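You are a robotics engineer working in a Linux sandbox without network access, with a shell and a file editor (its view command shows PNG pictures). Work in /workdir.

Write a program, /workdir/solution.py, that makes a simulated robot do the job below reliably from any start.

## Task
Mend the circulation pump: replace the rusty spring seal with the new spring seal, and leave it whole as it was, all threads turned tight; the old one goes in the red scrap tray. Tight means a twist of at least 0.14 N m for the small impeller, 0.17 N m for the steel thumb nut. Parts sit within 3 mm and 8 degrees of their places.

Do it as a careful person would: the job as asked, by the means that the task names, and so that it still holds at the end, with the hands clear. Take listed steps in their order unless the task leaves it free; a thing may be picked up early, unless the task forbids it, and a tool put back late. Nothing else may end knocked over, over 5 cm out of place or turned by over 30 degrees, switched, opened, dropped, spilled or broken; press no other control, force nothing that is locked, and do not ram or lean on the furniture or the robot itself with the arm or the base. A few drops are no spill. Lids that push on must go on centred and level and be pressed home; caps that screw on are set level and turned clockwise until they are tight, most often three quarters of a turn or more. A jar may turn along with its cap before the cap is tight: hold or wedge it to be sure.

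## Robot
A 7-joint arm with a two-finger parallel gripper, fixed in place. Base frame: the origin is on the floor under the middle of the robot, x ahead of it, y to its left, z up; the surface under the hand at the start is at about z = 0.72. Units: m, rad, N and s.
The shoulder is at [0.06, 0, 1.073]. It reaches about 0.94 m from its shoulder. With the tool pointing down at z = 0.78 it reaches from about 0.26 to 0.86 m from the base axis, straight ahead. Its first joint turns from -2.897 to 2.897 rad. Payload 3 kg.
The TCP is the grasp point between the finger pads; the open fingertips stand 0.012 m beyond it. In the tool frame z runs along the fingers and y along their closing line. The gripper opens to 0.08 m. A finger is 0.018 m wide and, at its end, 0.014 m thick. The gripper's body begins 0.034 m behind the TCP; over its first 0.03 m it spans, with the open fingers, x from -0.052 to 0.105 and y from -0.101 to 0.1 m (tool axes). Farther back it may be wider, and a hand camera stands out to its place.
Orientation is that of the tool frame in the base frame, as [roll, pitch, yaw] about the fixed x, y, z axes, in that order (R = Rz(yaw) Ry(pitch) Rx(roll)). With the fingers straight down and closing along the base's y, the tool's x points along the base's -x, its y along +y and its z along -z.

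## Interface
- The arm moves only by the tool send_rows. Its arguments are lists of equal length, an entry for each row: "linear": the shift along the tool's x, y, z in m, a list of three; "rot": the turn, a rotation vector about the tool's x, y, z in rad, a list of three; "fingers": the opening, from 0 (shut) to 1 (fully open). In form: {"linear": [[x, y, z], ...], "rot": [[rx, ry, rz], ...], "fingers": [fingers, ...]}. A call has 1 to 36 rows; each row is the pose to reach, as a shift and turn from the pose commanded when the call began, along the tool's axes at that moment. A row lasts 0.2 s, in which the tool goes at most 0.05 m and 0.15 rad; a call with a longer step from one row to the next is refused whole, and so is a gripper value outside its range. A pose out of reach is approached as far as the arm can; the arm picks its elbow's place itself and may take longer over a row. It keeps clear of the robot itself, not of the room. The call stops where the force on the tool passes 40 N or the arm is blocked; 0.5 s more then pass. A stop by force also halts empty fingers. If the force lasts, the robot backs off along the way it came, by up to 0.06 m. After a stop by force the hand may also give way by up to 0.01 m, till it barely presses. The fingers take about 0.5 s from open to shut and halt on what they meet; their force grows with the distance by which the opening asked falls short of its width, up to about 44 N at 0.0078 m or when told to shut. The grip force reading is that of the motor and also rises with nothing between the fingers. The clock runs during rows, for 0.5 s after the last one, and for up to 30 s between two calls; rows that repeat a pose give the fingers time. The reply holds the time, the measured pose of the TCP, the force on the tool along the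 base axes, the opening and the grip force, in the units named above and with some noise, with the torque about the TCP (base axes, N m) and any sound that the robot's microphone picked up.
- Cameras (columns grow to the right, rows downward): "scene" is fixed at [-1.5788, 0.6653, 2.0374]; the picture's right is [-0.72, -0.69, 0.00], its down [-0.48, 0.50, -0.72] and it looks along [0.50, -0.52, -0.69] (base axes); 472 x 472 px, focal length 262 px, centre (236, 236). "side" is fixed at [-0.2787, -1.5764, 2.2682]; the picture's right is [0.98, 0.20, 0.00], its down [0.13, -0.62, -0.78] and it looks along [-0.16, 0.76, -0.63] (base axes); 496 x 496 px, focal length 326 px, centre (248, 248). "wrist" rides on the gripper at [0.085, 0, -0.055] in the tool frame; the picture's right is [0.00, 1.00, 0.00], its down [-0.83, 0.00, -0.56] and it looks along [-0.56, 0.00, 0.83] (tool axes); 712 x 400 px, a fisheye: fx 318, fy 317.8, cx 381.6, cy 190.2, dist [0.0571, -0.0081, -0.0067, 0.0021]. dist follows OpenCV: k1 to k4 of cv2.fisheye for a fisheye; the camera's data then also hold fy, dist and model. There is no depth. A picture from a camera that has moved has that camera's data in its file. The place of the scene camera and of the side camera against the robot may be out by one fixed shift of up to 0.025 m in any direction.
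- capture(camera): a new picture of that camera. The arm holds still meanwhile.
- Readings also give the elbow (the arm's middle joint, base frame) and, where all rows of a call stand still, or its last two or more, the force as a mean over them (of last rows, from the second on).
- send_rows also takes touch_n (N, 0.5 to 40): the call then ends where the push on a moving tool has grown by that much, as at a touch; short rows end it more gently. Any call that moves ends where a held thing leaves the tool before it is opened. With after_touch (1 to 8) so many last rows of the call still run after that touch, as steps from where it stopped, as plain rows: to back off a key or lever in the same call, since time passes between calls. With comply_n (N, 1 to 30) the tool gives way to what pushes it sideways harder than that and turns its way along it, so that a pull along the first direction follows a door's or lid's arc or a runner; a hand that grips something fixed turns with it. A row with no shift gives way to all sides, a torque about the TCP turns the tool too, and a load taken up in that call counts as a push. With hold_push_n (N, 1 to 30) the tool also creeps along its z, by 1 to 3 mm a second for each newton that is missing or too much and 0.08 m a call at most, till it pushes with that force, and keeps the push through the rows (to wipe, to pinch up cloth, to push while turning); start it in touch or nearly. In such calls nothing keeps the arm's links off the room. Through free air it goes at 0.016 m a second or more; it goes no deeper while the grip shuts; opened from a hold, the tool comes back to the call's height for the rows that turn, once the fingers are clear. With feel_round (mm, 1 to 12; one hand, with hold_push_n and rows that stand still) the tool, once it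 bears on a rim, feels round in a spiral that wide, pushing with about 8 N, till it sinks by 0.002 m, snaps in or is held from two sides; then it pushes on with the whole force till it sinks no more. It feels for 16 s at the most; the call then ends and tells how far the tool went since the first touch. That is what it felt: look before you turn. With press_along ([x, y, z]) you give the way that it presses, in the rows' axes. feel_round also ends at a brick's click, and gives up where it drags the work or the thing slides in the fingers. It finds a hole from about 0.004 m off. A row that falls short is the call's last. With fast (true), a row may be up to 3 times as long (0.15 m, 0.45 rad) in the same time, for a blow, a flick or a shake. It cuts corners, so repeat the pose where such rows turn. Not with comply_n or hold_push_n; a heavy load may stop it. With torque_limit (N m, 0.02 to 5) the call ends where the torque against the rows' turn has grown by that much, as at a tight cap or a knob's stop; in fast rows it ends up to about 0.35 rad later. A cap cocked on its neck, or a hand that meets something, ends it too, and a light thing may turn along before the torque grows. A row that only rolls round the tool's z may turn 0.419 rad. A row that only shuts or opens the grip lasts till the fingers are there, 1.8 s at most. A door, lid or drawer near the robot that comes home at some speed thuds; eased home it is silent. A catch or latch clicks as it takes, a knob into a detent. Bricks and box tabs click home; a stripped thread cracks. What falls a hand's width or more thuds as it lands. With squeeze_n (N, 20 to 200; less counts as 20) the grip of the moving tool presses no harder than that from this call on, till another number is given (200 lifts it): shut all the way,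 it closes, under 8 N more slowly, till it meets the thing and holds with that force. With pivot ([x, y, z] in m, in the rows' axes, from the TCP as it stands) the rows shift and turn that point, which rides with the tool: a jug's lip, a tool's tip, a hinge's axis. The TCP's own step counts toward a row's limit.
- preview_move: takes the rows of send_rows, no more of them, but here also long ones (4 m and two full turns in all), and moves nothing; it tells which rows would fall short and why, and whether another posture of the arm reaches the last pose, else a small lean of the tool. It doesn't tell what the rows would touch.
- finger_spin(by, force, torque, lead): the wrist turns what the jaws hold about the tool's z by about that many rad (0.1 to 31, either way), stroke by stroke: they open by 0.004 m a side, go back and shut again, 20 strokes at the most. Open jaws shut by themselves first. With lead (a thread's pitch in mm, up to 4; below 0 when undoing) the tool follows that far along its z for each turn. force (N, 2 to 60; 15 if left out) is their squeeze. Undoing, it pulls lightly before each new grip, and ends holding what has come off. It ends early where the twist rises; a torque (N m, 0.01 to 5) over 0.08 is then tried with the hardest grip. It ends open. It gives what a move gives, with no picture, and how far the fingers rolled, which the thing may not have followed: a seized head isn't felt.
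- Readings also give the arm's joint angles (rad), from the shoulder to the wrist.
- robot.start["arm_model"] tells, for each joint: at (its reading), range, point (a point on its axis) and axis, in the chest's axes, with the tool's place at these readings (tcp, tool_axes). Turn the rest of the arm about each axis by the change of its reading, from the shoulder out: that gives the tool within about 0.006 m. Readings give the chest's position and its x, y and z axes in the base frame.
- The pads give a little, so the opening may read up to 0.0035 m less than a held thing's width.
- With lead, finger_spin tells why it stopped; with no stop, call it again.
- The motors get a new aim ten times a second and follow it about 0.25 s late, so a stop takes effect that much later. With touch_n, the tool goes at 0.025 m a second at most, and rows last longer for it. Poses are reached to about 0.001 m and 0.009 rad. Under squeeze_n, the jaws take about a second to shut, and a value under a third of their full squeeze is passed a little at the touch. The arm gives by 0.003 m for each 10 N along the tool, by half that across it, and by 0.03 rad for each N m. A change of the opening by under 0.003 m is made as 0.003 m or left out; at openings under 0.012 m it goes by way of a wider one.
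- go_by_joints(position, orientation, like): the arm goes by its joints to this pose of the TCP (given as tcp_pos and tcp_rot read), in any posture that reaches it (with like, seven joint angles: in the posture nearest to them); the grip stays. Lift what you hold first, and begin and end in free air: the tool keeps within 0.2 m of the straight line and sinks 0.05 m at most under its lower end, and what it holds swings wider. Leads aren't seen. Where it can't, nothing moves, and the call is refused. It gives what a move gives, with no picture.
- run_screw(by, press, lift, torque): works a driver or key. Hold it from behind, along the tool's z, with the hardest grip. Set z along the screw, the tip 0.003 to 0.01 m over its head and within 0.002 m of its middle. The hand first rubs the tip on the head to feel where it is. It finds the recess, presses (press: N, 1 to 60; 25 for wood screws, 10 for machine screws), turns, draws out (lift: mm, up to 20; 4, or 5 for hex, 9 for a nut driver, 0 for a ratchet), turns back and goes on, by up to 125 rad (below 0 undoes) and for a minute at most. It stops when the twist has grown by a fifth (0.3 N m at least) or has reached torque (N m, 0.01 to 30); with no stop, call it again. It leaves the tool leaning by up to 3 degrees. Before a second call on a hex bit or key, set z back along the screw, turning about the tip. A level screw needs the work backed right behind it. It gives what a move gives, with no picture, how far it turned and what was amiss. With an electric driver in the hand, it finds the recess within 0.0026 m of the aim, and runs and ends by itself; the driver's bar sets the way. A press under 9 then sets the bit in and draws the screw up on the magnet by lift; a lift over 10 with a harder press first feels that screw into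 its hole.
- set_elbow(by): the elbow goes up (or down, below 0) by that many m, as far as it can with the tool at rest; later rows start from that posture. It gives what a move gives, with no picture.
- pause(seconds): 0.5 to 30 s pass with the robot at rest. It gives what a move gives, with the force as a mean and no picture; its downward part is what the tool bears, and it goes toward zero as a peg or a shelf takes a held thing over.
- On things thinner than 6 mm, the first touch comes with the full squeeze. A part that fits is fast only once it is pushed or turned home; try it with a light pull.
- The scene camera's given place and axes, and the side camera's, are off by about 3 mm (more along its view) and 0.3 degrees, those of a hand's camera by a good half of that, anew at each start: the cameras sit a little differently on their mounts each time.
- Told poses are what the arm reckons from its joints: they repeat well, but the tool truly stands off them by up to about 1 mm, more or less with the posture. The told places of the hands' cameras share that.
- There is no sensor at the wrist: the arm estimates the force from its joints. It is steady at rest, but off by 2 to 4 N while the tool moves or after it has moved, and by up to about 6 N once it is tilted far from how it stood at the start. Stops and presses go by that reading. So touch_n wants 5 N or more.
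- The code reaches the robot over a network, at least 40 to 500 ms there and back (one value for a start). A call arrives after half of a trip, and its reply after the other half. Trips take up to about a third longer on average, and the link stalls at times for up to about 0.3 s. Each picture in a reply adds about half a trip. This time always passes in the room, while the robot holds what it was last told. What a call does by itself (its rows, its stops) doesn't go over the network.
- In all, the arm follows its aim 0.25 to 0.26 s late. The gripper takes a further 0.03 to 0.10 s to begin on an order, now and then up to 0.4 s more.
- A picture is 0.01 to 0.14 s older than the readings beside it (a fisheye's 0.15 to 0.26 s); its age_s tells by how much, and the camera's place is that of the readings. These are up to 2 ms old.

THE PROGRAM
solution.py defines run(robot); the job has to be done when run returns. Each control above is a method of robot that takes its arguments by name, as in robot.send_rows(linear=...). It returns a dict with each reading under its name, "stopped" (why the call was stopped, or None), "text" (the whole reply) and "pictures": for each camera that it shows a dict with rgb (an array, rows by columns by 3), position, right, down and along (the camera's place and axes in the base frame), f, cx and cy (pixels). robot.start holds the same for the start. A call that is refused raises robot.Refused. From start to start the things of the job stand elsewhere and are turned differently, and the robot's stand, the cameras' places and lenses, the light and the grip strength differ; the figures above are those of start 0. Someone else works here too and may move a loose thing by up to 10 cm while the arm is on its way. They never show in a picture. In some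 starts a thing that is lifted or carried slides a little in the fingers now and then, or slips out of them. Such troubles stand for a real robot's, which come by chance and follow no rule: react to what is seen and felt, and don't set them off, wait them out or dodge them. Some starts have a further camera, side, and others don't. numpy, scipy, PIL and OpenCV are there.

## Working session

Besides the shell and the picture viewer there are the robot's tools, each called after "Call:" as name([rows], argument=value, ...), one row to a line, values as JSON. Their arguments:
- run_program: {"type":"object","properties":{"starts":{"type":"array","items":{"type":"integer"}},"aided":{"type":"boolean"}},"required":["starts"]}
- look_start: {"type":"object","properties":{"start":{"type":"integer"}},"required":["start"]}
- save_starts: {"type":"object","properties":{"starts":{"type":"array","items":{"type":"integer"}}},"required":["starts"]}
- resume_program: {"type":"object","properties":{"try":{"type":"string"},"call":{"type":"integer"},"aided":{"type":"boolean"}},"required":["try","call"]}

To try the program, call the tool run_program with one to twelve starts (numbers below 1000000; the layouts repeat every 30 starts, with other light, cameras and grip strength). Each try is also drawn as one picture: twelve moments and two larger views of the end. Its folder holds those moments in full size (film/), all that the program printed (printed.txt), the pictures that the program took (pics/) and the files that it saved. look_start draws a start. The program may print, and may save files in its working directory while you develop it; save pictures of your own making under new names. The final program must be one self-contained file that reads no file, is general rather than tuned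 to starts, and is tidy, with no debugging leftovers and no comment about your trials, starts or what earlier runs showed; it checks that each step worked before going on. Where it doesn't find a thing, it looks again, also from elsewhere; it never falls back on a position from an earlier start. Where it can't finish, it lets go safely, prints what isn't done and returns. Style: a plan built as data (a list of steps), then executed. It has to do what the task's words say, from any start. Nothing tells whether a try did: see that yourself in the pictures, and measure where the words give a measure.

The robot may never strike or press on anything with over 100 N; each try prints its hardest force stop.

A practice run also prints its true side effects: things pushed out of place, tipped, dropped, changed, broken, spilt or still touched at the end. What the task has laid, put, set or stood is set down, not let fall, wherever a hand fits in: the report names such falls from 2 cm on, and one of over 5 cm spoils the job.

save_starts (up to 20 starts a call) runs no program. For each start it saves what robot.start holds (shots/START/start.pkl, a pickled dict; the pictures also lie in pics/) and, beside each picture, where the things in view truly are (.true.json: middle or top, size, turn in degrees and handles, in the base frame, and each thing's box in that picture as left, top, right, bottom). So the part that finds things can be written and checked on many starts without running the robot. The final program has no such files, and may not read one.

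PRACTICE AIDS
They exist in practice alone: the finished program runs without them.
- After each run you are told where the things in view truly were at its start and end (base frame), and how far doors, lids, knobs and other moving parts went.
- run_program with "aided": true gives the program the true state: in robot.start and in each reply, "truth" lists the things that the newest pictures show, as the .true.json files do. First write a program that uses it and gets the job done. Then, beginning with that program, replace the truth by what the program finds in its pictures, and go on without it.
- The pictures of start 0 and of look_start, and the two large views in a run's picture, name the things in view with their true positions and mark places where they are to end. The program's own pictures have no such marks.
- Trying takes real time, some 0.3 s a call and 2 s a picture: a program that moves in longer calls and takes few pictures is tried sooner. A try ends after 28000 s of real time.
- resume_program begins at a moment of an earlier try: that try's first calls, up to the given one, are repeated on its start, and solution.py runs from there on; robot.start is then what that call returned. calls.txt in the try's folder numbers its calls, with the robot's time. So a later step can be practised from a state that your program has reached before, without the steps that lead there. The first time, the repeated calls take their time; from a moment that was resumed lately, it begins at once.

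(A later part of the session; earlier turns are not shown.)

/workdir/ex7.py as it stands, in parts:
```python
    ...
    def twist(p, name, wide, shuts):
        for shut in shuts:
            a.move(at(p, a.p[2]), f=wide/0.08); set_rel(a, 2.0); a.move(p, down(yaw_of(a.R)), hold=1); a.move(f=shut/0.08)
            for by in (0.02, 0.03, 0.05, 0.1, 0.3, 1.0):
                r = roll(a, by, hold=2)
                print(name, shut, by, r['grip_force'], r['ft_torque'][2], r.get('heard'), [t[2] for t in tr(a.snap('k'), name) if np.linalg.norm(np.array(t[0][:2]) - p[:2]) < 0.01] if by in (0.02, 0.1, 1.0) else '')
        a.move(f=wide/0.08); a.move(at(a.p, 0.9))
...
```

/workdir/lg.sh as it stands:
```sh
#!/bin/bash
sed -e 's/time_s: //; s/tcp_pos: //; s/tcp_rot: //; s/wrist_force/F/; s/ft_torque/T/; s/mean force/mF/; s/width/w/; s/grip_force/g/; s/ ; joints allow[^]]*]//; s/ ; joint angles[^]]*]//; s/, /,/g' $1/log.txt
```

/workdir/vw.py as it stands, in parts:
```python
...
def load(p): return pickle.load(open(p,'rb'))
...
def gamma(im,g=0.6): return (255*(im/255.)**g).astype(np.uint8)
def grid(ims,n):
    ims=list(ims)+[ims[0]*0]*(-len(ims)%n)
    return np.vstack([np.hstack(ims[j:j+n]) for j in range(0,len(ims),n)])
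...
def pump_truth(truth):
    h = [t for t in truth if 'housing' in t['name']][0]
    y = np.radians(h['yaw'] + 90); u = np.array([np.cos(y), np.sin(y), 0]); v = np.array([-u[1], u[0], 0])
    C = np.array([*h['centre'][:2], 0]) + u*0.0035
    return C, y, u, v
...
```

View /workdir/v/a.png

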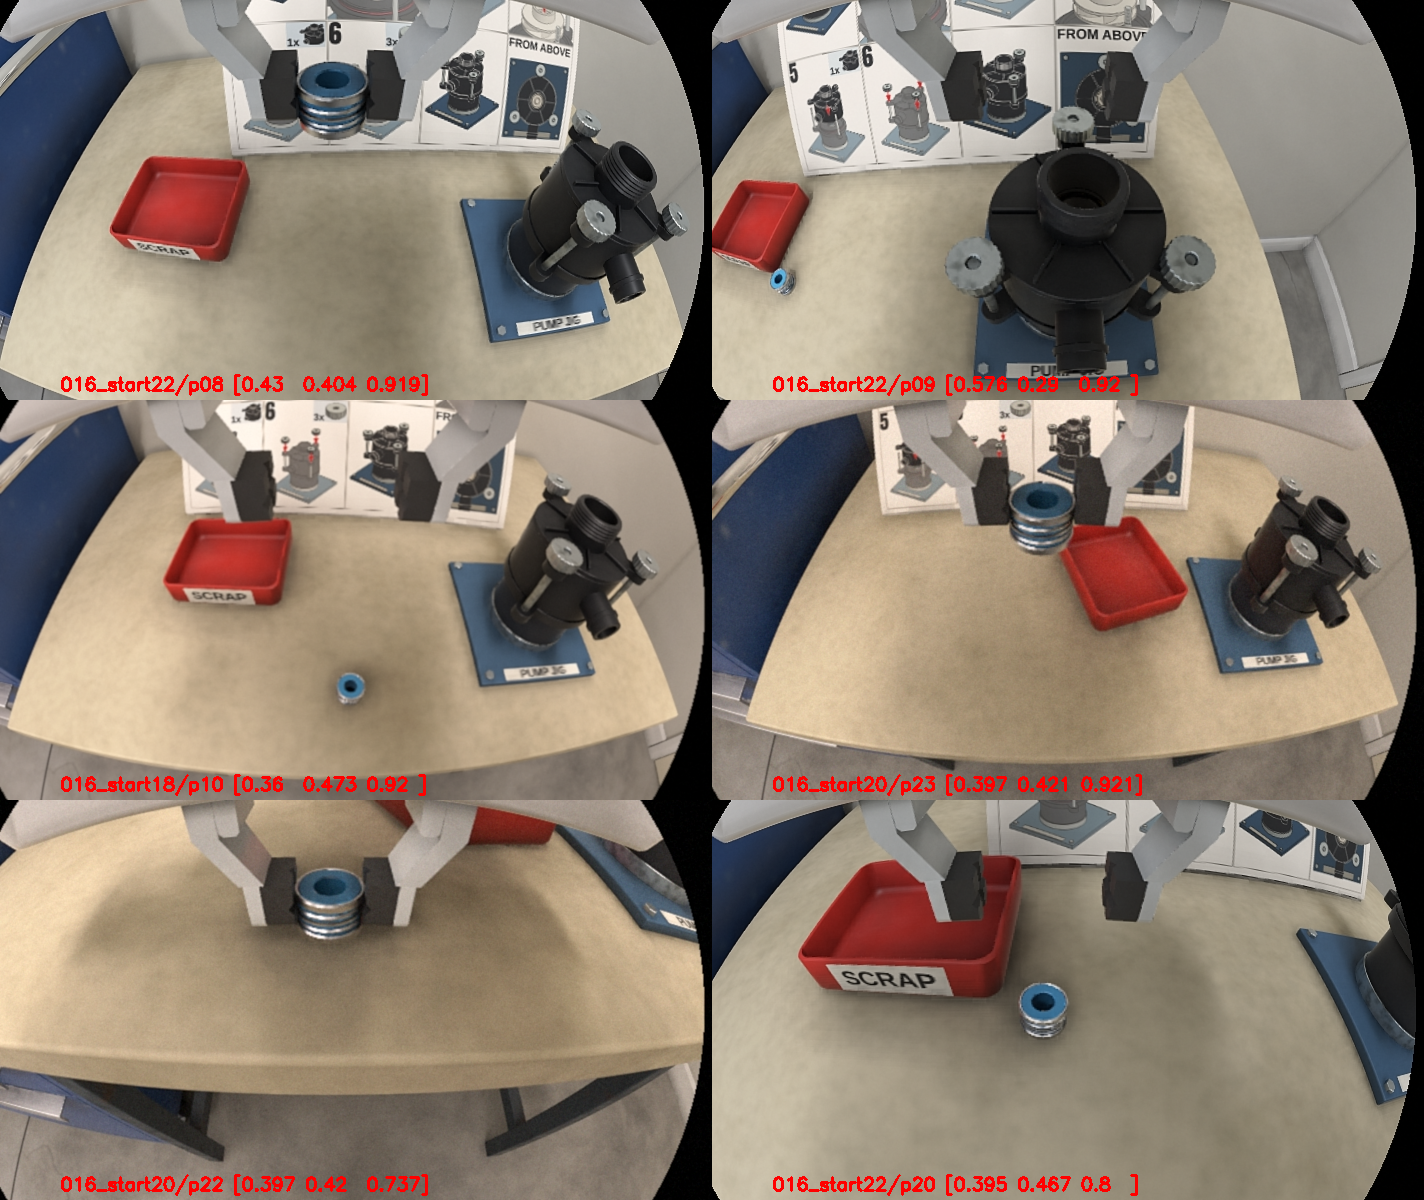

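```bash
cd /workdir; ./lg.sh runs/016_start11 | cut -c1-175 | awk '/## 10 back/{f=1} f{print; n++} n>24{exit}'; echo; ./lg.sh runs/016_start22 | cut -c1-175 | awk '/## 14 back/{f=1} f{print; n++} n>8{exit}'; for s in 1 4 6 10 11 16 18 19 20 22 23 24; do ./lg.sh runs/016_start$s | grep setdown | awk -F' ; ' '{printf "%s %s  ", $2, ($0 ~ /stopped in/ ? "T":"-")}' | sed 's/\[0\.[0-9]*,0\.[0-9]*,//g'; echo; done
```

```text
## 10 back [-0. -1.  9.] tilt 0 yaw -14.0 w 0.0223 g 20.4 [0.37,0.419,0.75]
move | 34.1 ; [0.3691,0.4195,0.7593] ; [3.14,-0.002,-2.353] ; F: [0.2,1.2,-1.2] ; mF: [0.26,1.16,-1.09] ; T: [-0.28,0.14,0.16] ; w: 0.0223 ; g: 20.9
move | 34.9 ; [0.3695,0.42,0.74] ; [3.14,-0.002,-2.353] ; F: [0.7,2.5,-0.6] ; T: [-0.42,0.16,0.24] ; w: 0.0223 ; g: 20.8
setdown | 37.0 ; [0.369,0.4197,0.7367] ; [3.14,-0.002,-2.353] ; F: [-0.4,1.5,0.7] ; T: [-0.29,0.12,0.13] ; w: 0.0223 ; g: 21.1 ; stopped in row 7: the force on the tool change
move | 37.9 ; [0.369,0.4197,0.7367] ; [3.14,-0.002,-2.353] ; F: [-0.1,1.8,0.2] ; mF: [-0.11,1.74,0.2] ; T: [-0.3,0.13,0.15] ; w: 0.0403 ; g: 0.1
move | 39.7 ; [0.3688,0.4197,0.7999] ; [3.14,-0.002,-2.353] ; F: [0.6,2.4,-0.9] ; T: [-0.35,0.21,0.07] ; w: 0.0403 ; g: 0.0
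move | 40.5 ; [0.3674,0.4202,0.7996] ; [3.14,-0.002,-2.353] ; F: [0.3,2.2,-0.8] ; T: [-0.22,0.11,0.09] ; w: 0.0403 ; g: 0.2
## 11 hover [-0. -4. 72.] tilt 0 yaw -14.0 w 0.0403 g 0.2 [0.37,0.418,0.728]
move | 41.6 ; [0.3699,0.4188,0.7697] ; [3.14,-0.002,-2.353] ; F: [-0.8,1.5,-0.3] ; T: [-0.22,-0.15,0.2] ; w: 0.0403 ; g: 0.0
move | 42.6 ; [0.3696,0.4185,0.7363] ; [3.14,-0.002,-2.353] ; F: [0.5,1.5,-0.7] ; T: [-0.32,0.11,0.05] ; w: 0.0403 ; g: 0.0
move | 44.1 ; [0.3695,0.4186,0.7364] ; [3.14,-0.002,-2.353] ; F: [0.5,1.5,-0.5] ; mF: [0.48,1.47,-0.54] ; T: [-0.33,0.1,0.05] ; w: 0.0223 ; g: 21.5
## 12 grip [ 0. -1.  8.] tilt 1 yaw -15.0 w 0.0223 g 21.5 [0.37,0.418,0.728]
move | 45.8 ; [0.3685,0.4186,0.9195] ; [3.14,-0.004,-2.355] ; F: [1.3,0.2,-1.2] ; T: [-0.16,0.07,0.12] ; w: 0.0223 ; g: 20.9
## 13 up [ 0. -1.  8.] tilt 1 yaw -15.0 w 0.0223 g 20.9 [0.369,0.418,0.911]
move | 47.3 ; [0.5547,0.3853,0.9199] ; [3.138,-0.003,-2.353] ; F: [0.4,2.6,-1.2] ; T: [-0.41,0.1,0.06] ; w: 0.0223 ; g: 20.7
## 14 far [-0. -0.  8.] tilt 1 yaw -15.0 w 0.0223 g 20.7 [0.555,0.385,0.912]
move | 49.0 ; [0.3686,0.4179,0.9197] ; [3.142,0.0,-2.355] ; F: [0.1,0.8,-1.8] ; T: [-0.16,0.0,0.17] ; w: 0.0223 ; g: 21.2
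move | 50.6 ; [0.37,0.4184,0.7597] ; [3.142,0.002,-2.355] ; F: [-0.3,2.0,-0.7] ; T: [-0.2,0.04,0.12] ; w: 0.0223 ; g: 20.8
## 15 back [-0. -1.  8.] tilt 1 yaw -15.0 w 0.0223 g 20.8 [0.371,0.418,0.752]
move | 51.6 ; [0.3699,0.4183,0.7599] ; [3.142,0.0,-2.355] ; F: [-0.8,0.6,-1.5] ; mF: [-0.83,0.64,-1.43] ; T: [-0.16,-0.02,0.11] ; w: 0.0223 ; g: 20.9
move | 52.4 ; [0.3698,0.4188,0.7401] ; [3.142,0.002,-2.355] ; F: [0.6,2.4,-1.0] ; T: [-0.4,0.14,0.23] ; w: 0.0223 ; g: 20.7
setdown | 54.4 ; [0.3696,0.418,0.7366] ; [3.142,0.0,-2.355] ; F: [0.2,2.3,-0.6] ; T: [-0.33,0.13,0.01] ; w: 0.0223 ; g: 20.9 ; stopped in row 7: the force on the tool changed 
move | 55.4 ; [0.3696,0.418,0.7365] ; [3.142,0.0,-2.355] ; F: [0.4,2.4,-0.7] ; mF: [0.31,2.37,-0.64] ; T: [-0.35,0.12,0.02] ; w: 0.0403 ; g: 0.1
move | 56.3 ; [0.3688,0.4179,0.7995] ; [-3.14,0.002,-2.355] ; F: [-0.1,2.4,-1.6] ; T: [-0.44,0.0,0.01] ; w: 0.0403 ; g: 0.1
move | 57.1 ; [0.37,0.4187,0.7999] ; [3.142,0.0,-2.355] ; F: [0.4,0.2,-0.7] ; T: [-0.28,0.17,-0.02] ; w: 0.0403 ; g: 0.0

## 14 back [-0.  0.  9.] tilt 0 yaw 64.0 w 0.0223 g 24.0 [0.391,0.469,0.752]
move | 45.9 ; [0.391,0.4685,0.7608] ; [3.135,0.004,-2.356] ; F: [-0.6,1.1,0.4] ; mF: [-0.59,1.06,0.35] ; T: [0.02,0.08,0.08] ; w: 0.0223 ; g: 24.3
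move | 46.6 ; [0.3915,0.4688,0.741] ; [3.135,0.005,-2.356] ; F: [-0.5,2.0,0.6] ; T: [-0.07,0.08,-0.04] ; w: 0.0223 ; g: 24.4
setdown | 48.6 ; [0.3911,0.4694,0.7364] ; [3.135,0.005,-2.356] ; F: [-0.3,1.9,3.5] ; T: [-0.04,0.14,0.03] ; w: 0.0223 ; g: 24.4
move | 49.5 ; [0.3913,0.4695,0.7348] ; [3.135,0.005,-2.356] ; F: [-0.3,2.0,0.4] ; mF: [0.0,1.87,1.12] ; T: [-0.12,0.1,0.05] ; w: 0.0403 ; g: 0.0
move | 50.5 ; [0.3909,0.4689,0.8001] ; [3.135,0.007,-2.356] ; F: [-1.5,1.2,-0.3] ; T: [0.0,-0.12,-0.14] ; w: 0.0403 ; g: 0.1
move | 51.3 ; [0.3911,0.469,0.8001] ; [3.135,0.005,-2.356] ; F: [-1.6,1.4,0.0] ; mF: [-1.48,1.31,-0.08] ; T: [-0.02,-0.13,-0.13] ; w: 0.0403 ; g: 0.0
## 15 hover [-1. -4. 72.] tilt 0 yaw 64.0 w 0.0403 g 0.0 [0.394,0.467,0.728]
move | 52.3 ; [0.3941,0.4669,0.7702] ; [3.135,0.005,-2.356] ; F: [-1.1,1.7,-0.2] ; T: [-0.19,-0.27,-0.01] ; w: 0.0403 ; g: 0.0
0.7367] T  0.7362] T  0.7364] T  0.7366] T  0.7363] T  
0.7366] T  0.7387] T  0.7376] T  0.7362] T  0.7365] T  
0.7364] T  0.7362] T  0.7365] T  0.7365] T  0.7363] T  
0.7361] T  0.7376] T  0.7391] T  0.7392] T  0.7363] T  
0.7366] T  0.7367] T  0.7366] T  0.7358] T  0.7363] T  
0.7364] -  0.7366] -  0.7363] T  0.7361] -  0.7364] T  
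0.7363] T  0.7366] T  0.736] T  0.7366] T  
0.7368] T  0.7365] T  0.7362] T  0.7363] T  0.7359] T  
0.7363] -  0.7348] -  0.7364] -  0.742] T  
0.7364] T  0.7364] -  0.7368] T  
0.7355] T  0.7364] T  0.7365] T  0.7373] T  0.7361] T  
0.7366] T  0.7356] -  0.7362] -  0.7363] T  0.7362] T  
```

```bash
cd /workdir; python3 - <<'EOF'
from vw import *
import glob, pickle
st=pickle.load(open('shots/0/start.pkl','rb'))
print(st.keys()); 
for j in st['arm_model']['joints'] if isinstance(st['arm_model'],dict) and 'joints' in st['arm_model'] else [st['arm_model']]: print(j)
for f in sorted(glob.glob('runs/004_start0/*.pkl')+glob.glob('runs/008_start0/*.pkl')+glob.glob('runs/009_start0/*.pkl')+glob.glob('runs/010_start0/[sq]*.pkl')):
    p=load(f); print(f[5:8],f.split('/')[-1][:-4],np.round(p['tcp_pos'],3),np.round(p['tcp_rot'],2),p.get('width'), end=' || ')
EOF
grep -o 'joint angles: [^;]*' runs/012_start0/log.txt | awk 'NR%14==0' | head -40
```

```text
dict_keys(['stopped', 'text', 'time_s', 'tcp_pos', 'tcp_rot', 'wrist_force', 'ft_torque', 'width', 'grip_force', 'joint angles', 'elbow', 'chest position', 'chest axes', 'pictures', 'arm_model'])
{'at': [0.73461, -0.21747, 0.00122, 2.31116, -0.00052, 1.0472, 0.73758], 'range': [[-2.86234, 2.86234], [-1.72788, 1.72788], [-2.86234, 2.86234], [0.10472, 3.03687], [-2.86234, 2.86234], [-0.57596, 3.12414], [-3.64774, 2.07694]], 'point': [[0.06, 0.0, 0.0], [0.06, 0.0, 0.0], [0.0094, -0.0457, 0.3086], [0.0691, 0.0084, 0.3264], [0.3463, 0.2593, 0.2061], [0.3463, 0.2593, 0.2061], [0.4116, 0.3183, 0.0991]], 'axis': [[0.0, 0.0, 1.0], [-0.6703, 0.7421, 0.0], [-0.1601, -0.1446, 0.9764], [-0.6711, 0.7413, -0.0003], [0.6424, 0.5813, -0.4994], [-0.6713, 0.7412, -0.0007], [0.001, -0.0001, -1.0]], 'slides': [False, False, False, False, False, False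, False], 'tcp': [0.4117, 0.3183, -0.0009], 'tool_axes': [[-1.0, 0.0015, -0.001], [0.0015, 1.0, -0.0001], [0.001, -0.0001, -1.0]]}
004 leaf0 [0.52  0.516 1.   ] [-3.14 -0.   -2.43] 0.0801 || 004 leaf1 [0.592 0.433 1.   ] [ 3.14 -0.   -2.43] 0.0801 || 004 leaf2 [0.664 0.349 1.   ] [ 3.14 -0.   -2.43] 0.0801 || 004 leafb0 [0.626 0.316 0.92 ] [ 3.14 -0.   -2.43] 0.0801 || 004 leafb1 [0.554 0.4   0.919] [ 3.14 -0.   -2.43] 0.0801 || 004 leafb2 [0.482 0.483 0.92 ] [ 3.14 -0.   -2.43] 0.0801 || 004 pump0 [0.554 0.245 0.919] [ 3.14 -0.   -2.36] 0.0801 || 004 pump1 [0.555 0.244 0.92 ] [ 3.14 -0.   -3.14] 0.0801 || 004 pump2 [0.555 0.244 0.92 ] [ 3.14 -0.    2.36] 0.0801 || 004 pump3 [0.554 0.244 0.92 ] [-3.14  0.    1.57] 0.0801 || 004 pump4 [0.555 0.245 0.92 ] [ 3.14 -0.   -1.57] 0.0801 || 004 pumpside0 [0.484 0.174 0.92 ] [ 3.14 -0.   -2.36] 0.0801 || 004 pumpside1 [0.463 0.152 0.8  ] [-3.14  0.3  -2.36] 0.0801 || 004 pumptop [0.604 0.294 0.919] [ 3.14 -0.   -2.36] 0.0801 || 008 h0 [0.555 0.243 0.92 ] [-3.14  0.   -2.36] 0.0553 || 008 h1 [0.555 0.243 0.862] [-3.14  0.   -2.36] 0.0399 || 008 h2 [0.555 0.243 0.96 ] [-3.14  0.   -2.36] 0.0399 || 008 h3 [0.41  0.346 0.9  ] [-3.14  0.   -2.36] 0.0549 || 008 in0 [0.555 0.244 0.9  ] [-3.14  0.   -2.36] 0.0549 || 008 in1 [0.519 0.209 0.87 ] [-3.14  0.   -2.36] 0.0549 || 008 in2 [0.59  0.279 0.89 ] [-3.14  0.   -2.36] 0.0549 || 008 in3 [0.555 0.244 0.87 ] [-3.14  0.   -2.36] 0.0549 || 008 nut_before [0.498 0.254 0.856] [-3.14 -0.    1.82] 0.0343 || 008 nut_off0 [0.498 0.253 0.867] [-3.14  0.    0.82] 0.0241 || 008 nut_off1 [0.566 0.186 0.867] [-3.14 -0.01  0.66] 0.0241 || 008 nut_off2 [0.596 0.285 0.868] [-3.14 -0.    0.79] 0.0241 || 008 nut_up0 [0.498 0.254 0.9  ] [ 3.14 -0.01 -2.37] 0.0241 || 008 nut_up1 [0.565 0.186 0.9  ] [-3.14  0.01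 -2.36] 0.0241 || 008 nut_up2 [0.596 0.285 0.9  ] [ 3.14  0.   -2.36] 0.0241 || 009 i0 [0.554 0.243 0.87 ] [-3.14 -0.   -2.36] 0.0403 || 009 i1 [0.555 0.244 0.84 ] [3.14 0.   1.75] 0.0403 || 009 i2 [0.556 0.244 0.841] [ 3.14 -0.    2.75] 0.029 || 009 i3 [0.554 0.243 0.848] [-3.14 -0.    0.76] 0.0287 || 009 i4 [0.554 0.244 0.88 ] [ 3.14 -0.   -2.36] 0.0287 || 009 i5 [0.553 0.244 0.92 ] [ 3.14 -0.   -2.36] 0.0287 || 009 i6 [0.273 0.375 0.78 ] [ 3.14 -0.   -2.36] 0.0448 || 009 r0 [0.555 0.244 0.841] [ 3.14 -0.   -2.36] 0.0497 || 009 r1 [0.555 0.244 0.84 ] [ 3.14 -0.   -2.36] 0.0381 || 009 r2 [0.556 0.244 0.869] [ 3.14 -0.   -2.36] 0.0381 || 009 r3 [0.728 0.169 0.76 ] [ 3.14 -0.   -2.36] 0.05 || 009 s0 [0.556 0.244 0.87 ] [ 3.14 -0.   -2.36] 0.0339 || 009 s1 [0.555 0.244 0.845] [ 3.14 -0.   -2.36] 0.0339 || 010 q0 [0.395 0.336 0.762] [3.11 0.01 2.  ] 0.0336 || 010 q1 [0.395 0.336 0.734] [3.11 0.01 2.  ] 0.0336 || 010 q2 [0.427 0.316 0.762] [3.1  0.01 2.  ] 0.0493 || 010 s2 [0.555 0.243 0.807] [3.14 0.   0.79] 0.0224 || 010 s3 [0.555 0.244 0.859] [-3.14  0.    0.79] 0.0224 || 010 s4 [0.263 0.502 0.8  ] [ 3.14  0.   -0.77] 0.0343 || 010 s5 [0.347 0.446 0.899] [ 3.14  0.   -0.78] 0.022 || 010 s6 [0.555 0.244 0.841] [3.14 0.   0.79] 0.022 || 010 s7 [0.555 0.243 0.808] [ 3.14 -0.    0.79] 0.022 || 010 s8 [0.555 0.243 0.86 ] [3.14 0.   0.79] 0.0343 || joint angles: [-0.661, 0.763, 1.147, 2.147, -0.949, 0.885, -2.681] 
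joint angles: [-0.093, 0.946, 0.394, 1.562, -0.48, 0.733, -0.267] 
joint angles: [-0.033, -0.01, 0.81, 2.393, 0.016, 0.756, -0.019] 
joint angles: [-0.161, 0.368, 0.614, 2.203, -0.342, 0.665, -0.089] 
joint angles: [-0.695, 0.436, 1.199, 2.342, -0.628, 0.733, -2.861] 
joint angles: [-0.007, 0.176, 0.524, 2.372, -0.161, 0.625, -0.141] 
joint angles: [-0.483, 0.464, 0.817, 2.238, -0.569, 0.653, -2.913] 
joint angles: [-0.251, 0.278, 0.6, 2.255, -0.257, 0.67, -1.667] 
joint angles: [-0.309, 0.679, 0.846, 1.96, -0.698, 0.824, -2.852] 
joint angles: [-0.12, 0.588, 0.634, 1.977, -0.513, 0.742, -1.658] 
```

```bash
cd /workdir; python3 - <<'EOF'
from vw import *
import pickle
from scipy.spatial.transform import Rotation as Rot
ims=[]
for s in range(30):
    st=pickle.load(open(f'shots/{s}/start.pkl','rb')); p=st['pictures']['wrist']
    R=Rot.from_euler('xyz',st['tcp_rot']).as_matrix()
    g=p['rgb'].max(2); row=g[int(p['cy'])]; col=np.where(cv2.blur(g,(3,9))[5]>25)[0]
    r=np.hypot(col[[0,-1]]-p['cx'],5-p['cy'])/p['f']
    if s<8: print(s,np.round(R.T@(np.array(p['position'])-st['tcp_pos']),4),np.round(R.T@p['along'],3),p['f'],p['cx'],p['cy'],p['dist'],np.round(r,3),p['rgb'].shape)
    ims.append(cv2.resize(p['rgb'][::-1,::-1,::-1],None,fx=.5,fy=.5,interpolation=cv2.INTER_AREA))
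cv2.imwrite('v/a.png',grid(ims,5))
EOF
```

```text
0 [ 0.085   0.0002 -0.0547] [-0.561  0.002  0.828] 318.0 381.6 190.2 [ 0.0571 -0.0081 -0.0067  0.0021] [1.181 1.18 ] (400, 712, 3)
1 [ 0.0851 -0.0002 -0.0543] [-0.561 -0.001  0.828] 318.0 381.6 190.2 [ 0.0571 -0.0081 -0.0067  0.0021] [1.181 1.177] (400, 712, 3)
2 [ 0.0849  0.0004 -0.0546] [-0.563 -0.001  0.827] 318.0 381.6 190.2 [ 0.0571 -0.0081 -0.0067  0.0021] [1.181 1.183] (400, 712, 3)
3 [ 0.0851  0.0003 -0.0544] [-0.562 -0.003  0.827] 318.0 381.6 190.2 [ 0.0571 -0.0081 -0.0067  0.0021] [1.183 1.183] (400, 712, 3)
4 [ 0.0853 -0.0004 -0.0545] [-0.563  0.001  0.826] 318.0 381.6 190.2 [ 0.0571 -0.0081 -0.0067  0.0021] [1.175 1.183] (400, 712, 3)
5 [ 0.0851  0.0001 -0.0546] [-0.563  0.     0.826] 318.0 381.6 190.2 [ 0.0571 -0.0081 -0.0067  0.0021] [1.181 1.183] (400, 712, 3)
6 [ 0.0851  0.     -0.0545] [-0.563  0.     0.827] 318.0 381.6 190.2 [ 0.0571 -0.0081 -0.0067  0.0021] [1.183 1.18 ] (400, 712, 3)
7 [ 0.0851 -0.0001 -0.0544] [-0.564 -0.     0.826] 318.0 381.6 190.2 [ 0.0571 -0.0081 -0.0067  0.0021] [1.181 1.18 ] (400, 712, 3)
```

View /workdir/v/a.png

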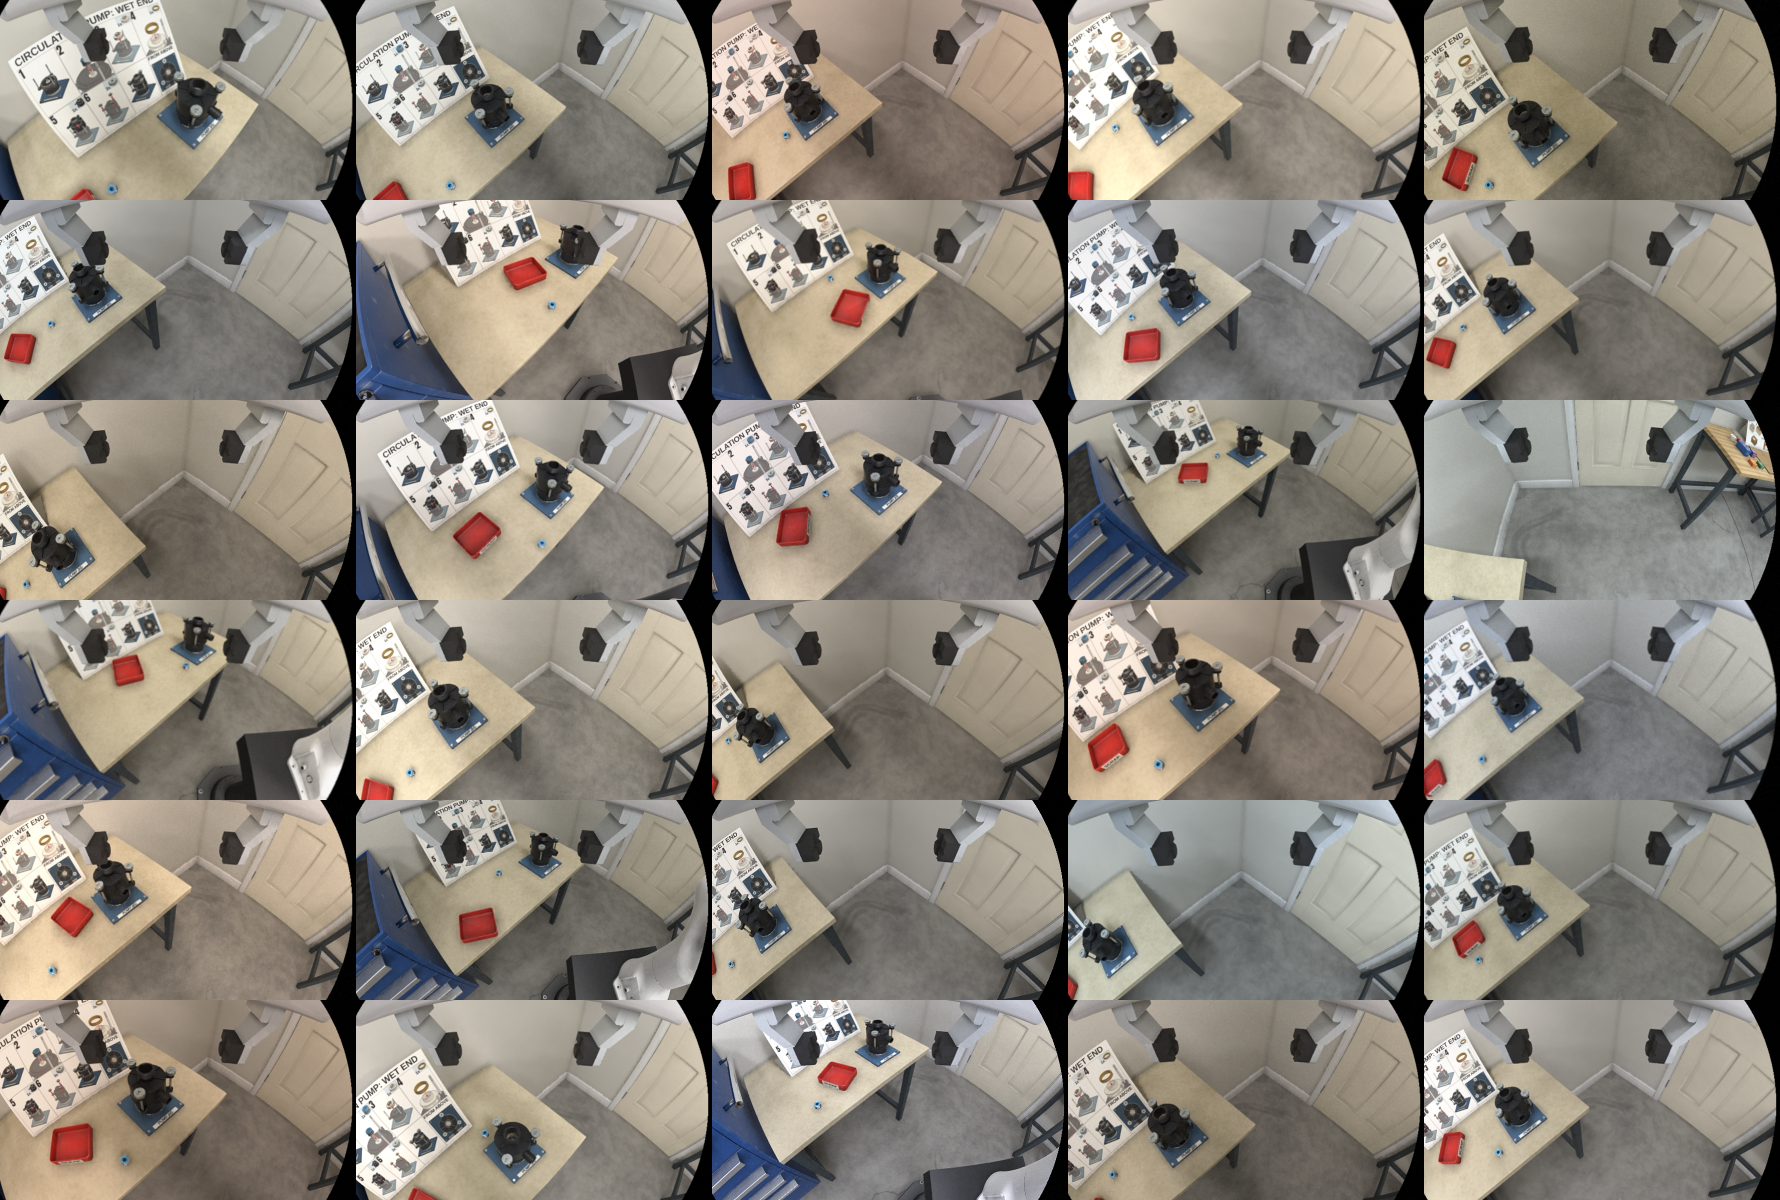

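```bash
mkdir -p /workdir/src; cd /workdir; cat > src/a_model.py <<'EOF'
"""Mends the circulation pump: strips it, swaps the spring seal, builds it up and tightens it.

The wrist camera finds the pump and every loose part; touch confirms heights and twist.
Lengths are in m. A pose is [x, y, z, yaw]; a part's z is that of its underside.
"""
from dataclasses import dataclass, field
from typing import NamedTuple

import cv2
import numpy as np
from scipy import ndimage
from scipy.optimize import least_squares
from scipy.spatial.transform import Rotation

UP = np.array([0.0, 0.0, 1.0])
TABLE_GUESS = 0.72


class Unfinished(Exception):
    """A step cannot be done."""


class Slipped(Exception):
    """The held part has left the fingers."""


# ---------------------------------------------------------------- shapes

class Drum(NamedTuple):
    """An upright cylinder in a part's own frame; a plain one only fills space."""
    radius: float
    bottom: float
    top: float
    bore: float = 0.0
    x: float = 0.0
    y: float = 0.0
    plain: bool = False


STUD_ANGLES = np.radians([125.0, -125.0, 0.0])
STUDS = 0.058 * np.c_[np.cos(STUD_ANGLES), np.sin(STUD_ANGLES)]

NUT_SHAPE = (Drum(0.0122, 0, 0.013, 0.003),)
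SEAL_SHAPE = (Drum(0.0115, 0, 0.016, 0.0055),)
RING_SHAPE = (Drum(0.0195, 0, 0.008, 0.0158),)
IMPELLER_SHAPE = (Drum(0.0145, 0.0205, 0.031, 0.0115), Drum(0.028, 0.008, 0.0205))
HOUSING_SHAPE = (Drum(0.020, 0.054, 0.080, 0.0155), Drum(0.044, 0, 0.054),
                 *(Drum(0.009, 0.047, 0.053, 0.0045, x, y) for x, y in STUDS),
                 *(Drum(0.008, 0.047, 0.053, 0, 0.86 * x, 0.86 * y, True) for x, y in STUDS),
                 *(Drum(0.011, 0.018, 0.040, 0, x, 0, True) for x in (-0.046, -0.056, -0.066)))


def heading(angle):
    """The level unit vector(s) at this angle from the base's x."""
    return np.stack([np.cos(angle), np.sin(angle), np.zeros_like(angle)], -1)


def wrap(angle):
    return (angle + np.pi) % (2 * np.pi) - np.pi


def placed(pose, points):
    """Points of a thing's own frame, in the room."""
    return pose[:3] + np.asarray(points) @ Rotation.from_euler("z", pose[3]).as_matrix().T


def tool_axes(yaw, tilt=0.0):
    """The tool pointing down, its camera looking towards yaw; tilt swings the fingers that way."""
    return Rotation.from_euler("ZY", [yaw, -tilt]).as_matrix() @ np.diag([-1.0, 1.0, -1.0])


def hand_boxes(opening):
    """The hand as boxes (low corner, high corner) in the tool frame, the fingers first."""
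    w = opening / 2
    finger = [((-0.010, w, -0.010), (0.010, w + 0.015, 0.012)),
              ((-0.011, w + 0.004, -0.036), (0.011, w + 0.026, -0.010))]
    mirrored = [((a[0], -b[1], a[2]), (b[0], -a[1], b[2])) for a, b in finger]
    body = [((-0.021, -0.102, -0.075), (0.021, 0.102, -0.034)),
            ((-0.036, -0.110, -0.160), (0.036, 0.110, -0.075)),
            ((-0.054, -0.038, -0.110), (0.040, 0.038, -0.046)),
            ((0.000, -0.024, -0.130), (0.110, 0.024, -0.047)),
            ((-0.070, -0.070, -0.300), (0.070, 0.070, -0.100))]
    return np.array(finger + mirrored + body)


EOF
cat > src/b_vision.py <<'EOF'
# ---------------------------------------------------------------- pictures

class View:
    """A wrist picture that is read at points of the room."""

    def __init__(self, picture, tcp, axes, opening, mount):
        self.picture, self.tcp, self.axes, self.opening = picture, tcp, axes, opening
        log = np.log(np.asarray(picture["rgb"], np.float32) + 12)
        # Channels: lightness, redness, blueness.
        mix = np.float32([[1 / 3, 1 / 3, 1 / 3], [1, -1, 0], [-0.5, -0.5, 1]])
        self.colour = cv2.GaussianBlur(log @ mix.T, (0, 0), 0.9)
        self.slopes = [cv2.Sobel(self.colour, cv2.CV_32F, *way, scale=1 / 8) for way in ((1, 0), (0, 1))]
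        self.set_mount(mount)

    def set_mount(self, mount):
        """Corrects the camera's told place by a shift and a turn in its own axes."""
        told = np.array([self.picture[key] for key in ("right", "down", "along")], float)
        self.eye = np.asarray(self.picture["position"], float) + mount[:3] @ told
        self.frame = Rotation.from_rotvec(mount[3:]).as_matrix() @ told

    def pixels(self, points):
        lens = self.picture
        x, y, z = np.moveaxis((points - self.eye) @ self.frame.T, -1, 0)
        radius = np.hypot(x, y) + 1e-12
        angle = np.minimum(np.arctan2(radius, z), 1.4)
        bent = angle * np.polyval([*lens["dist"][::-1], 1], angle ** 2) / radius
        return np.stack([lens["cx"] + lens["f"] * bent * x, lens["cy"] + lens["fy"] * bent * y], -1)

    def sees(self, points):
        """Which points lie inside the picture and are not behind the fingers."""
        pixels, lens = self.pixels(points), self.picture
        seen = ((pixels > 2) & (pixels < np.array(self.colour.shape[1::-1]) - 3)).all(-1)
        seen &= np.hypot(pixels[..., 0] - lens["cx"], pixels[..., 1] - lens["cy"]) < 1.14 * lens["f"]
        eye = (self.eye - self.tcp) @ self.axes
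        ray = (points - self.eye) @ self.axes + 1e-9
        for low, high in hand_boxes(self.opening)[:5]:
            a, b = (low - eye) / ray, (high - eye) / ray
            enter, leave = np.minimum(a, b).max(-1), np.maximum(a, b).min(-1)
            seen &= (enter > leave) | (enter > 0.99) | (leave < 0)
        return seen

    def sample(self, image, pixels):
        flat = pixels.reshape(-1, pixels.shape[-2], 2).astype(np.float32)
        return cv2.remap(image, flat, None, cv2.INTER_LINEAR).reshape(*pixels.shape[:-1], -1)

    def colours(self, points):
        return self.sample(self.colour, self.pixels(points))

    def edges(self, points, tangents):
        """How fast the colour changes across and along the given lines."""
        pixels = self.pixels(points)
        way = self.pixels(points + 1e-4 * tangents) - pixels
        way /= np.linalg.norm(way, axis=-1, keepdims=True) + 1e-12
        dx, dy = (self.sample(slope, pixels) for slope in self.slopes)
        across, along = dx * way[..., 1:] - dy * way[..., :1], dx * way[..., :1] + dy * way[..., 1:]
        return np.linalg.norm(across, axis=-1), np.linalg.norm(along, axis=-1)


def hidden(points, eye, shape, pose):
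    """Which points have the shape between them and the eye."""
    ray = eye - points
    covered = np.zeros(points.shape[:-1], bool)
    for drum in shape:
        middle = placed(pose, [drum.x, drum.y, 0])
        heights = middle[2] + np.array([drum.bottom + 3e-4, drum.top - 3e-4])
        low, high = (np.clip((z - points[..., 2]) / ray[..., 2], 0, 1) for z in heights)
        offset, flat = (middle - points)[..., :2], ray[..., :2]
        nearest = np.clip((offset * flat).sum(-1) / ((flat ** 2).sum(-1) + 1e-12), low, high)
        gap = np.linalg.norm(offset - nearest[..., None] * flat, axis=-1)
        covered |= (high > low) & (gap < drum.radius - 3e-4)
    return covered


def outline(view, shape, pose):
    """Points and tangents of the rims and flanks that the view shows of a shape."""
    points, tangents = [], []
    for drum in (drum for drum in shape if not drum.plain):
        middle = placed(pose, [drum.x, drum.y, 0])
        for radius, z in ((drum.radius, drum.top), (drum.radius, drum.bottom), (drum.bore, drum.top)):
            angles = np.linspace(0, 2 * np.pi, int(min(radius / 2.5e-4, 90)), endpoint=False)
            points.append(middle + radius * heading(angles) + z * UP)
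            tangents.append(heading(angles + np.pi / 2))
        dx, dy, _ = view.eye - middle
        if np.hypot(dx, dy) > 1.5 * drum.radius:
            heights = np.arange(drum.bottom + 0.001, drum.top, 0.002)[:, None] * UP
            for side in (-1, 1):
                angle = np.arctan2(dy, dx) + side * np.arccos(drum.radius / np.hypot(dx, dy))
                points.append(middle + drum.radius * heading(angle) + heights)
                tangents.append(np.tile(UP, (len(heights), 1)))
    points, tangents = np.concatenate(points), np.concatenate(tangents)
    facing = ~hidden(points, view.eye, shape, pose)
    shown = facing & view.sees(points)
    return points[shown], tangents[shown], shown.sum() / max(facing.sum(), 1)


def fit(view, shape, pose, reach, free="xy", turn=0.1):
    """Slides the outline of a shape onto the picture's edges.

    free names the entries of the pose that may change (w is the yaw), by about reach or turn.
    Gives the best pose and how well it matches, from 0 (not at all) to 1.
    """
    pose = np.array(pose, float)
    columns = ["xyzw".index(name) for name in free]
    span = np.array([reach, reach, reach, turn])
    while True:
        points, tangents, share = outline(view, shape, pose)
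        if share < 0.4:
            return pose, 0.0
        if span[0] < 2e-4:
            across, along = view.edges(points, tangents)
            return pose, float(np.mean((across ** 2 - along ** 2) / (across ** 2 + along ** 2 + 4e-4)))
        count = max(2, int(np.ceil(span[0] / 9e-4)))
        steps = np.zeros(((2 * count + 1) ** len(free), 4))
        steps[:, columns] = np.indices([2 * count + 1] * len(free)).reshape(len(free), -1).T - count
        steps *= span / count
        cos, sin = np.cos(steps[:, None, 3:]), np.sin(steps[:, None, 3:])

        def turned(vectors):
            level = vectors * [1, 1, 0]
            return vectors + (cos - 1) * level + sin * np.cross(UP, level)

        moved = pose[:3] + steps[:, None, :3] + turned(points - pose[:3])
        across, along = view.edges(moved, turned(tangents))
        pose += steps[np.argmax(np.sqrt(np.maximum(across - 0.5 * along, 0) + 0.01).sum(1))]
        span = span / count * 0.8


def floor_grid(centre, half, cell, z):
    """A level square of points about a centre."""
    steps = np.arange(-half, half + cell / 2, cell)
    x, y = np.meshgrid(centre[0] + steps, centre[1] + steps, indexing="ij")
    return np.stack([x, y, np.full_like(x, z)], -1)


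def ramp(values, zero, one):
    return np.clip((values - zero) / (one - zero), 0, 1)


def ring_mean(image, inner, outer, cell):
    """The mean of a map over a ring about each cell."""
    count = int(np.ceil(outer / cell))
    radius = cell * np.hypot(*np.mgrid[-count:count + 1, -count:count + 1])
    ring = ((radius >= inner) & (radius <= outer)).astype(np.float32)
    return cv2.filter2D(image.astype(np.float32), -1, ring / ring.sum(), borderType=cv2.BORDER_CONSTANT)


def peaks(score, size, count):
    """The indices of the highest local maxima of a map."""
    where = np.argwhere(score == ndimage.maximum_filter(score, size))
    return [tuple(index) for index in where[np.argsort(-score[tuple(where.T)])[:count]]]


def spot_pump(view, level):
    """Looks for a black drum with three grey nuts over a blue plate. Gives a rough pose and a score."""
    cell = 0.003
    usual = np.median(view.colour[40:-80, 150:-100].reshape(-1, 3), axis=0)

    def layer(height):
        points = floor_grid(view.tcp, 0.66, cell, level + height)
        light, red, blue = np.moveaxis(view.colours(points) - usual, -1, 0)
        return points, light, red, blue, view.sees(points)

    _, light, red, blue, seen = layer(0.007)
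    plate = ring_mean(seen * ramp(blue, 0.2, 0.45), 0.04, 0.075, cell)
    _, light, red, blue, seen = layer(0.122)
    black = np.where(seen, ramp(light, -0.6, -1.0) * ramp(blue, 0.55, 0.35), 0.5)
    drum = ring_mean(black, 0.018, 0.04, cell) * np.minimum(plate / 0.25, 1)
    drum *= 1 - ring_mean(black * seen, 0.075, 0.1, cell)
    points, light, red, blue, seen = layer(0.134)
    grey = np.where(seen, ramp(light, -0.8, -0.4) * ramp(blue, -0.04, 0.06) * ramp(blue, 0.5, 0.35), 0.3)
    nut = ring_mean(grey, 0, 0.01, cell) - 0.6 * ring_mean(grey, 0.016, 0.022, cell)
    best, yaws = (None, 0.0), np.radians(np.arange(-180, 180, 2.0))
    near = np.indices((9, 9)).reshape(2, -1).T - 4
    arms = np.rint(heading(yaws[:, None] + STUD_ANGLES)[..., :2] * 0.058 / cell).astype(int)
    for peak in peaks(drum, 15, 4):
        centres = np.clip(peak + near, 21, len(nut) - 22)
        at = centres[:, None, None] + arms
        score = nut[at[..., 0], at[..., 1]].mean(-1) * drum[tuple(centres.T)][:, None]
        i, j = np.unravel_index(np.argmax(score), score.shape)
        if score[i, j] > best[1]:
            best = np.array([*points[tuple(centres[i])][:2], level, yaws[j]]), float(score[i, j])
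    return best


def calibrate(views, pump):
    """Finds the pump's pose and the camera's mounting error from the nuts in several views.

    Gives both, and the largest miss of a well-seen nut in pixels.
    """
    tops = np.c_[STUDS, [0.134] * 3]
    mount = np.zeros(6)
    for reach in (0.007, 0.002):
        sightings = []
        for view in views:
            view.set_mount(mount)
            for stud, top in enumerate(placed(pump, tops)):
                pose, match = fit(view, NUT_SHAPE, [*(top - 0.013 * UP), 0], reach)
                if match > 0.3:
                    sightings.append((view, stud, view.pixels(pose[:3] + 0.013 * UP)))

        def misses(unknown):
            guess = placed(np.array([*unknown[:2], pump[2], unknown[2]]), tops)
            for view in views:
                view.set_mount(unknown[3:])
            off = [view.pixels(guess[stud]) - pixel for view, stud, pixel in sightings]
            return np.r_[np.ravel(off), unknown[3:6] / 0.004, unknown[6:] / 0.006]

        found = least_squares(misses, np.r_[pump[[0, 1, 3]], mount], loss="soft_l1", x_scale=0.001).x
        pump, mount = np.array([*found[:2], pump[2], found[2]]), found[3:]
    off = np.linalg.norm(misses(found)[:-6].reshape(-1, 2), axis=1)
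    return pump, mount, off


EOF
cat > t_common.py <<'EOF'
import glob, pickle, numpy as np, cv2, time
import vw
src=''.join(open(f).read() for f in sorted(glob.glob('src/[a-y]_*.py')))
exec(compile(src,'main','exec'),globals())
def mk(p, mount=np.zeros(6)):
    if isinstance(p,str): p=vw.load(p)
    v=View(p,np.array(p['tcp_pos']),Rotation.from_euler('xyz',p['tcp_rot']).as_matrix(),p.get('width',0.08),np.array(mount)); v.truth=p.get('truth'); return v
def draw(v,shape,pose,half=60,scale=4,g=0.6,txt=''):
    pts,_,_=outline(v,shape,np.array(pose,float)); c=v.pixels(np.array(pose[:3])+UP*max(d.top for d in shape)/2); x0,y0=int(c[0])-half,int(c[1])-half
    x0=int(np.clip(x0,-390,700)); y0=int(np.clip(y0,-390,390))
    im=cv2.copyMakeBorder(np.ascontiguousarray(v.picture['rgb'][:,:,::-1]),400,400,400,400,0)[y0+400:y0+400+2*half,x0+400:x0+400+2*half]
    im=vw.gamma(cv2.resize(im,(int(2*half*scale),)*2,interpolation=cv2.INTER_CUBIC),g)
    for a,b in (v.pixels(pts)-[x0,y0]+.5)*scale-.5: cv2.circle(im,(int(round(a*8)),int(round(b*8))),7,(0,0,255),-1,cv2.LINE_AA,3)
    im=im[::-1,::-1].copy(); cv2.putText(im,txt,(4,16),0,.5,(255,0,255),2); return im
EOF
cat > t1.py <<'EOF'
from t_common import *
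import json
for s in range(30):
    st=pickle.load(open(f'shots/{s}/start.pkl','rb')); p=dict(st['pictures']['wrist']); p.update(tcp_pos=st['tcp_pos'],tcp_rot=st['tcp_rot'],width=st['width'])
    T=[]
    for f in glob.glob(f'shots/{s}/pics/*.true.json')+glob.glob(f'shots/{s}/*.true.json'):
        d=json.load(open(f)); T+= d if isinstance(d,list) else d['things']
    C,y,u,v=vw.pump_truth(T); t=time.time()
    pose,sc=spot_pump(mk(p),0.72)
    print(s,round(sc,2),None if pose is None else (np.round((pose[:2]-C[:2])*1000),round(np.degrees(wrap(pose[3]-y)))),round(time.time()-t,2))
for d,names in [('004_start0',['pump0','pump2','pump4','pump3'])]+[(f'007_start{s}',['cal0','cal1','cal3','over0']) for s in (3,14,26,27)]:
    V=[mk(f'runs/{d}/{n}.pkl') for n in names]
    C,y,u,v=vw.pump_truth(V[0].truth)
    R=[spot_pump(w,0.72) for w in V]
    print(d,[(round(sc,2),np.round((pose[:2]-C[:2])*1000).tolist(),round(np.degrees(wrap(pose[3]-y)))) for pose,sc in R])
    t=time.time(); pump,mount,off=calibrate(V,R[0][0]); print('  ',np.round(pump,4),np.round(np.degrees(pump[3]),2),np.round(C,4),np.round(mount*1000,1),np.round(off,1),round(time.time()-t,2))
EOF
python3 t1.py
```

```text
0 0.77 (array([ 0., -0.]), -1) 0.4
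1 0.71 (array([-4., -1.]), -1) 0.36
2 0.5 (array([-2.,  0.]), -1) 0.35
3 0.54 (array([-3., -4.]), -3) 0.35
4 0.66 (array([-4., -1.]), -1) 0.33
5 0.48 (array([-5., -4.]), -3) 0.35
6 0.24 (array([-14.,  14.]), 127) 0.35
7 0.59 (array([-1., -2.]), -3) 0.35
8 0.5 (array([-6., -3.]), 3) 0.33
9 0.52 (array([-5., -6.]), -3) 0.34
10 0.57 (array([-3., -1.]), 3) 0.33
11 0.73 (array([-3., -5.]), 1) 0.34
12 0.72 (array([-1.,  1.]), -1) 0.33
13 0.26 (array([ 2., -4.]), -3) 0.35
14 0.0 (array([18., 67.]), 114) 0.35
15 0.28 (array([-16.,   2.]), -1) 0.34
16 0.67 (array([-0., -1.]), -3) 0.34
17 0.5 (array([-3.,  1.]), 3) 0.34
18 0.7 (array([-2., -2.]), 1) 0.34
19 0.52 (array([ 0., -1.]), -3) 0.33
20 0.47 (array([-1., -5.]), -3) 0.33
21 0.49 (array([-1., -4.]), 1) 0.33
22 0.49 (array([ 0., -0.]), 3) 0.34
23 0.59 (array([-2., -0.]), 3) 0.33
24 0.52 (array([-3., -3.]), 3) 0.33
25 0.67 (array([-2.,  0.]), 1) 0.33
26 0.71 (array([-4.,  2.]), -1) 0.33
27 0.24 (array([ 0., -7.]), -115) 0.33
28 0.62 (array([ 1., -2.]), -1) 0.33
29 0.59 (array([-4., -2.]), -1) 0.33
004_start0 [(0.07, [-295.0, 595.0], 155), (0.31, [2.0, 1.0], 1), (0.07, [-355.0, 595.0], 155), (0.36, [-1.0, 1.0], 1)]
   [ 0.2603  0.8389  0.72   -2.7925] -160.0 [0.5555 0.2435 0.    ] [0. 0. 0. 0. 0. 0.] [] 0.01
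007_start3 [(0.07, [-288.0, 594.0], 155), (0.06, [-342.0, 358.0], 135), (0.41, [-3.0, 3.0], 3), (0.73, [-5.0, -3.0], 1)]
   [ 0.3027  1.0145  0.72   -2.7925] -160.0 [0.5905 0.4205 0.    ] [0. 0. 0. 0. 0. 0.] [] 0.03
007_start14 [(0.41, [0.0, -3.0], 0), (0.06, [-573.0, 96.0], 90), (0.46, [-3.0, 0.0], 0), (0.59, [-1.0, -2.0], 2)]
   [0.2195 0.5651 0.72   1.573 ] 90.13 [0.22   0.5655 0.    ] [-0.3  0.1  2.   0.3 -2.7  1.1] [0.5 0.4 0.3 0.6 0.2 0.3 0.7 0.1 0.7 0.6 0.  0.5] 0.15
007_start26 [(0.58, [-3.0, -0.0], -1), (0.06, [-357.0, 507.0], 135), (0.47, [-3.0, 6.0], -1), (0.66, [-8.0, -1.0], 1)]
   [0.59   0.2087 0.72   0.7826] 44.84 [0.5905 0.2085 0.    ] [-2.4  1.5 -1.6  3.1 -0.2  1.5] [0.4 0.3 0.  0.3 0.5 0.7 0.6 0.2 0.7 0.8 0.5] 0.15
007_start27 [(0.06, [-292.0, 549.0], 135), (0.06, [-339.0, 429.0], 135), (0.49, [-3.0, 4.0], 1), (0.7, [-5.0, -3.0], 1)]
   [ 0.3695  0.8996  0.72   -3.1416] -180.0 [0.6615 0.3505 0.    ] [0. 0. 0. 0. 0. 0.] [] 0.03
```

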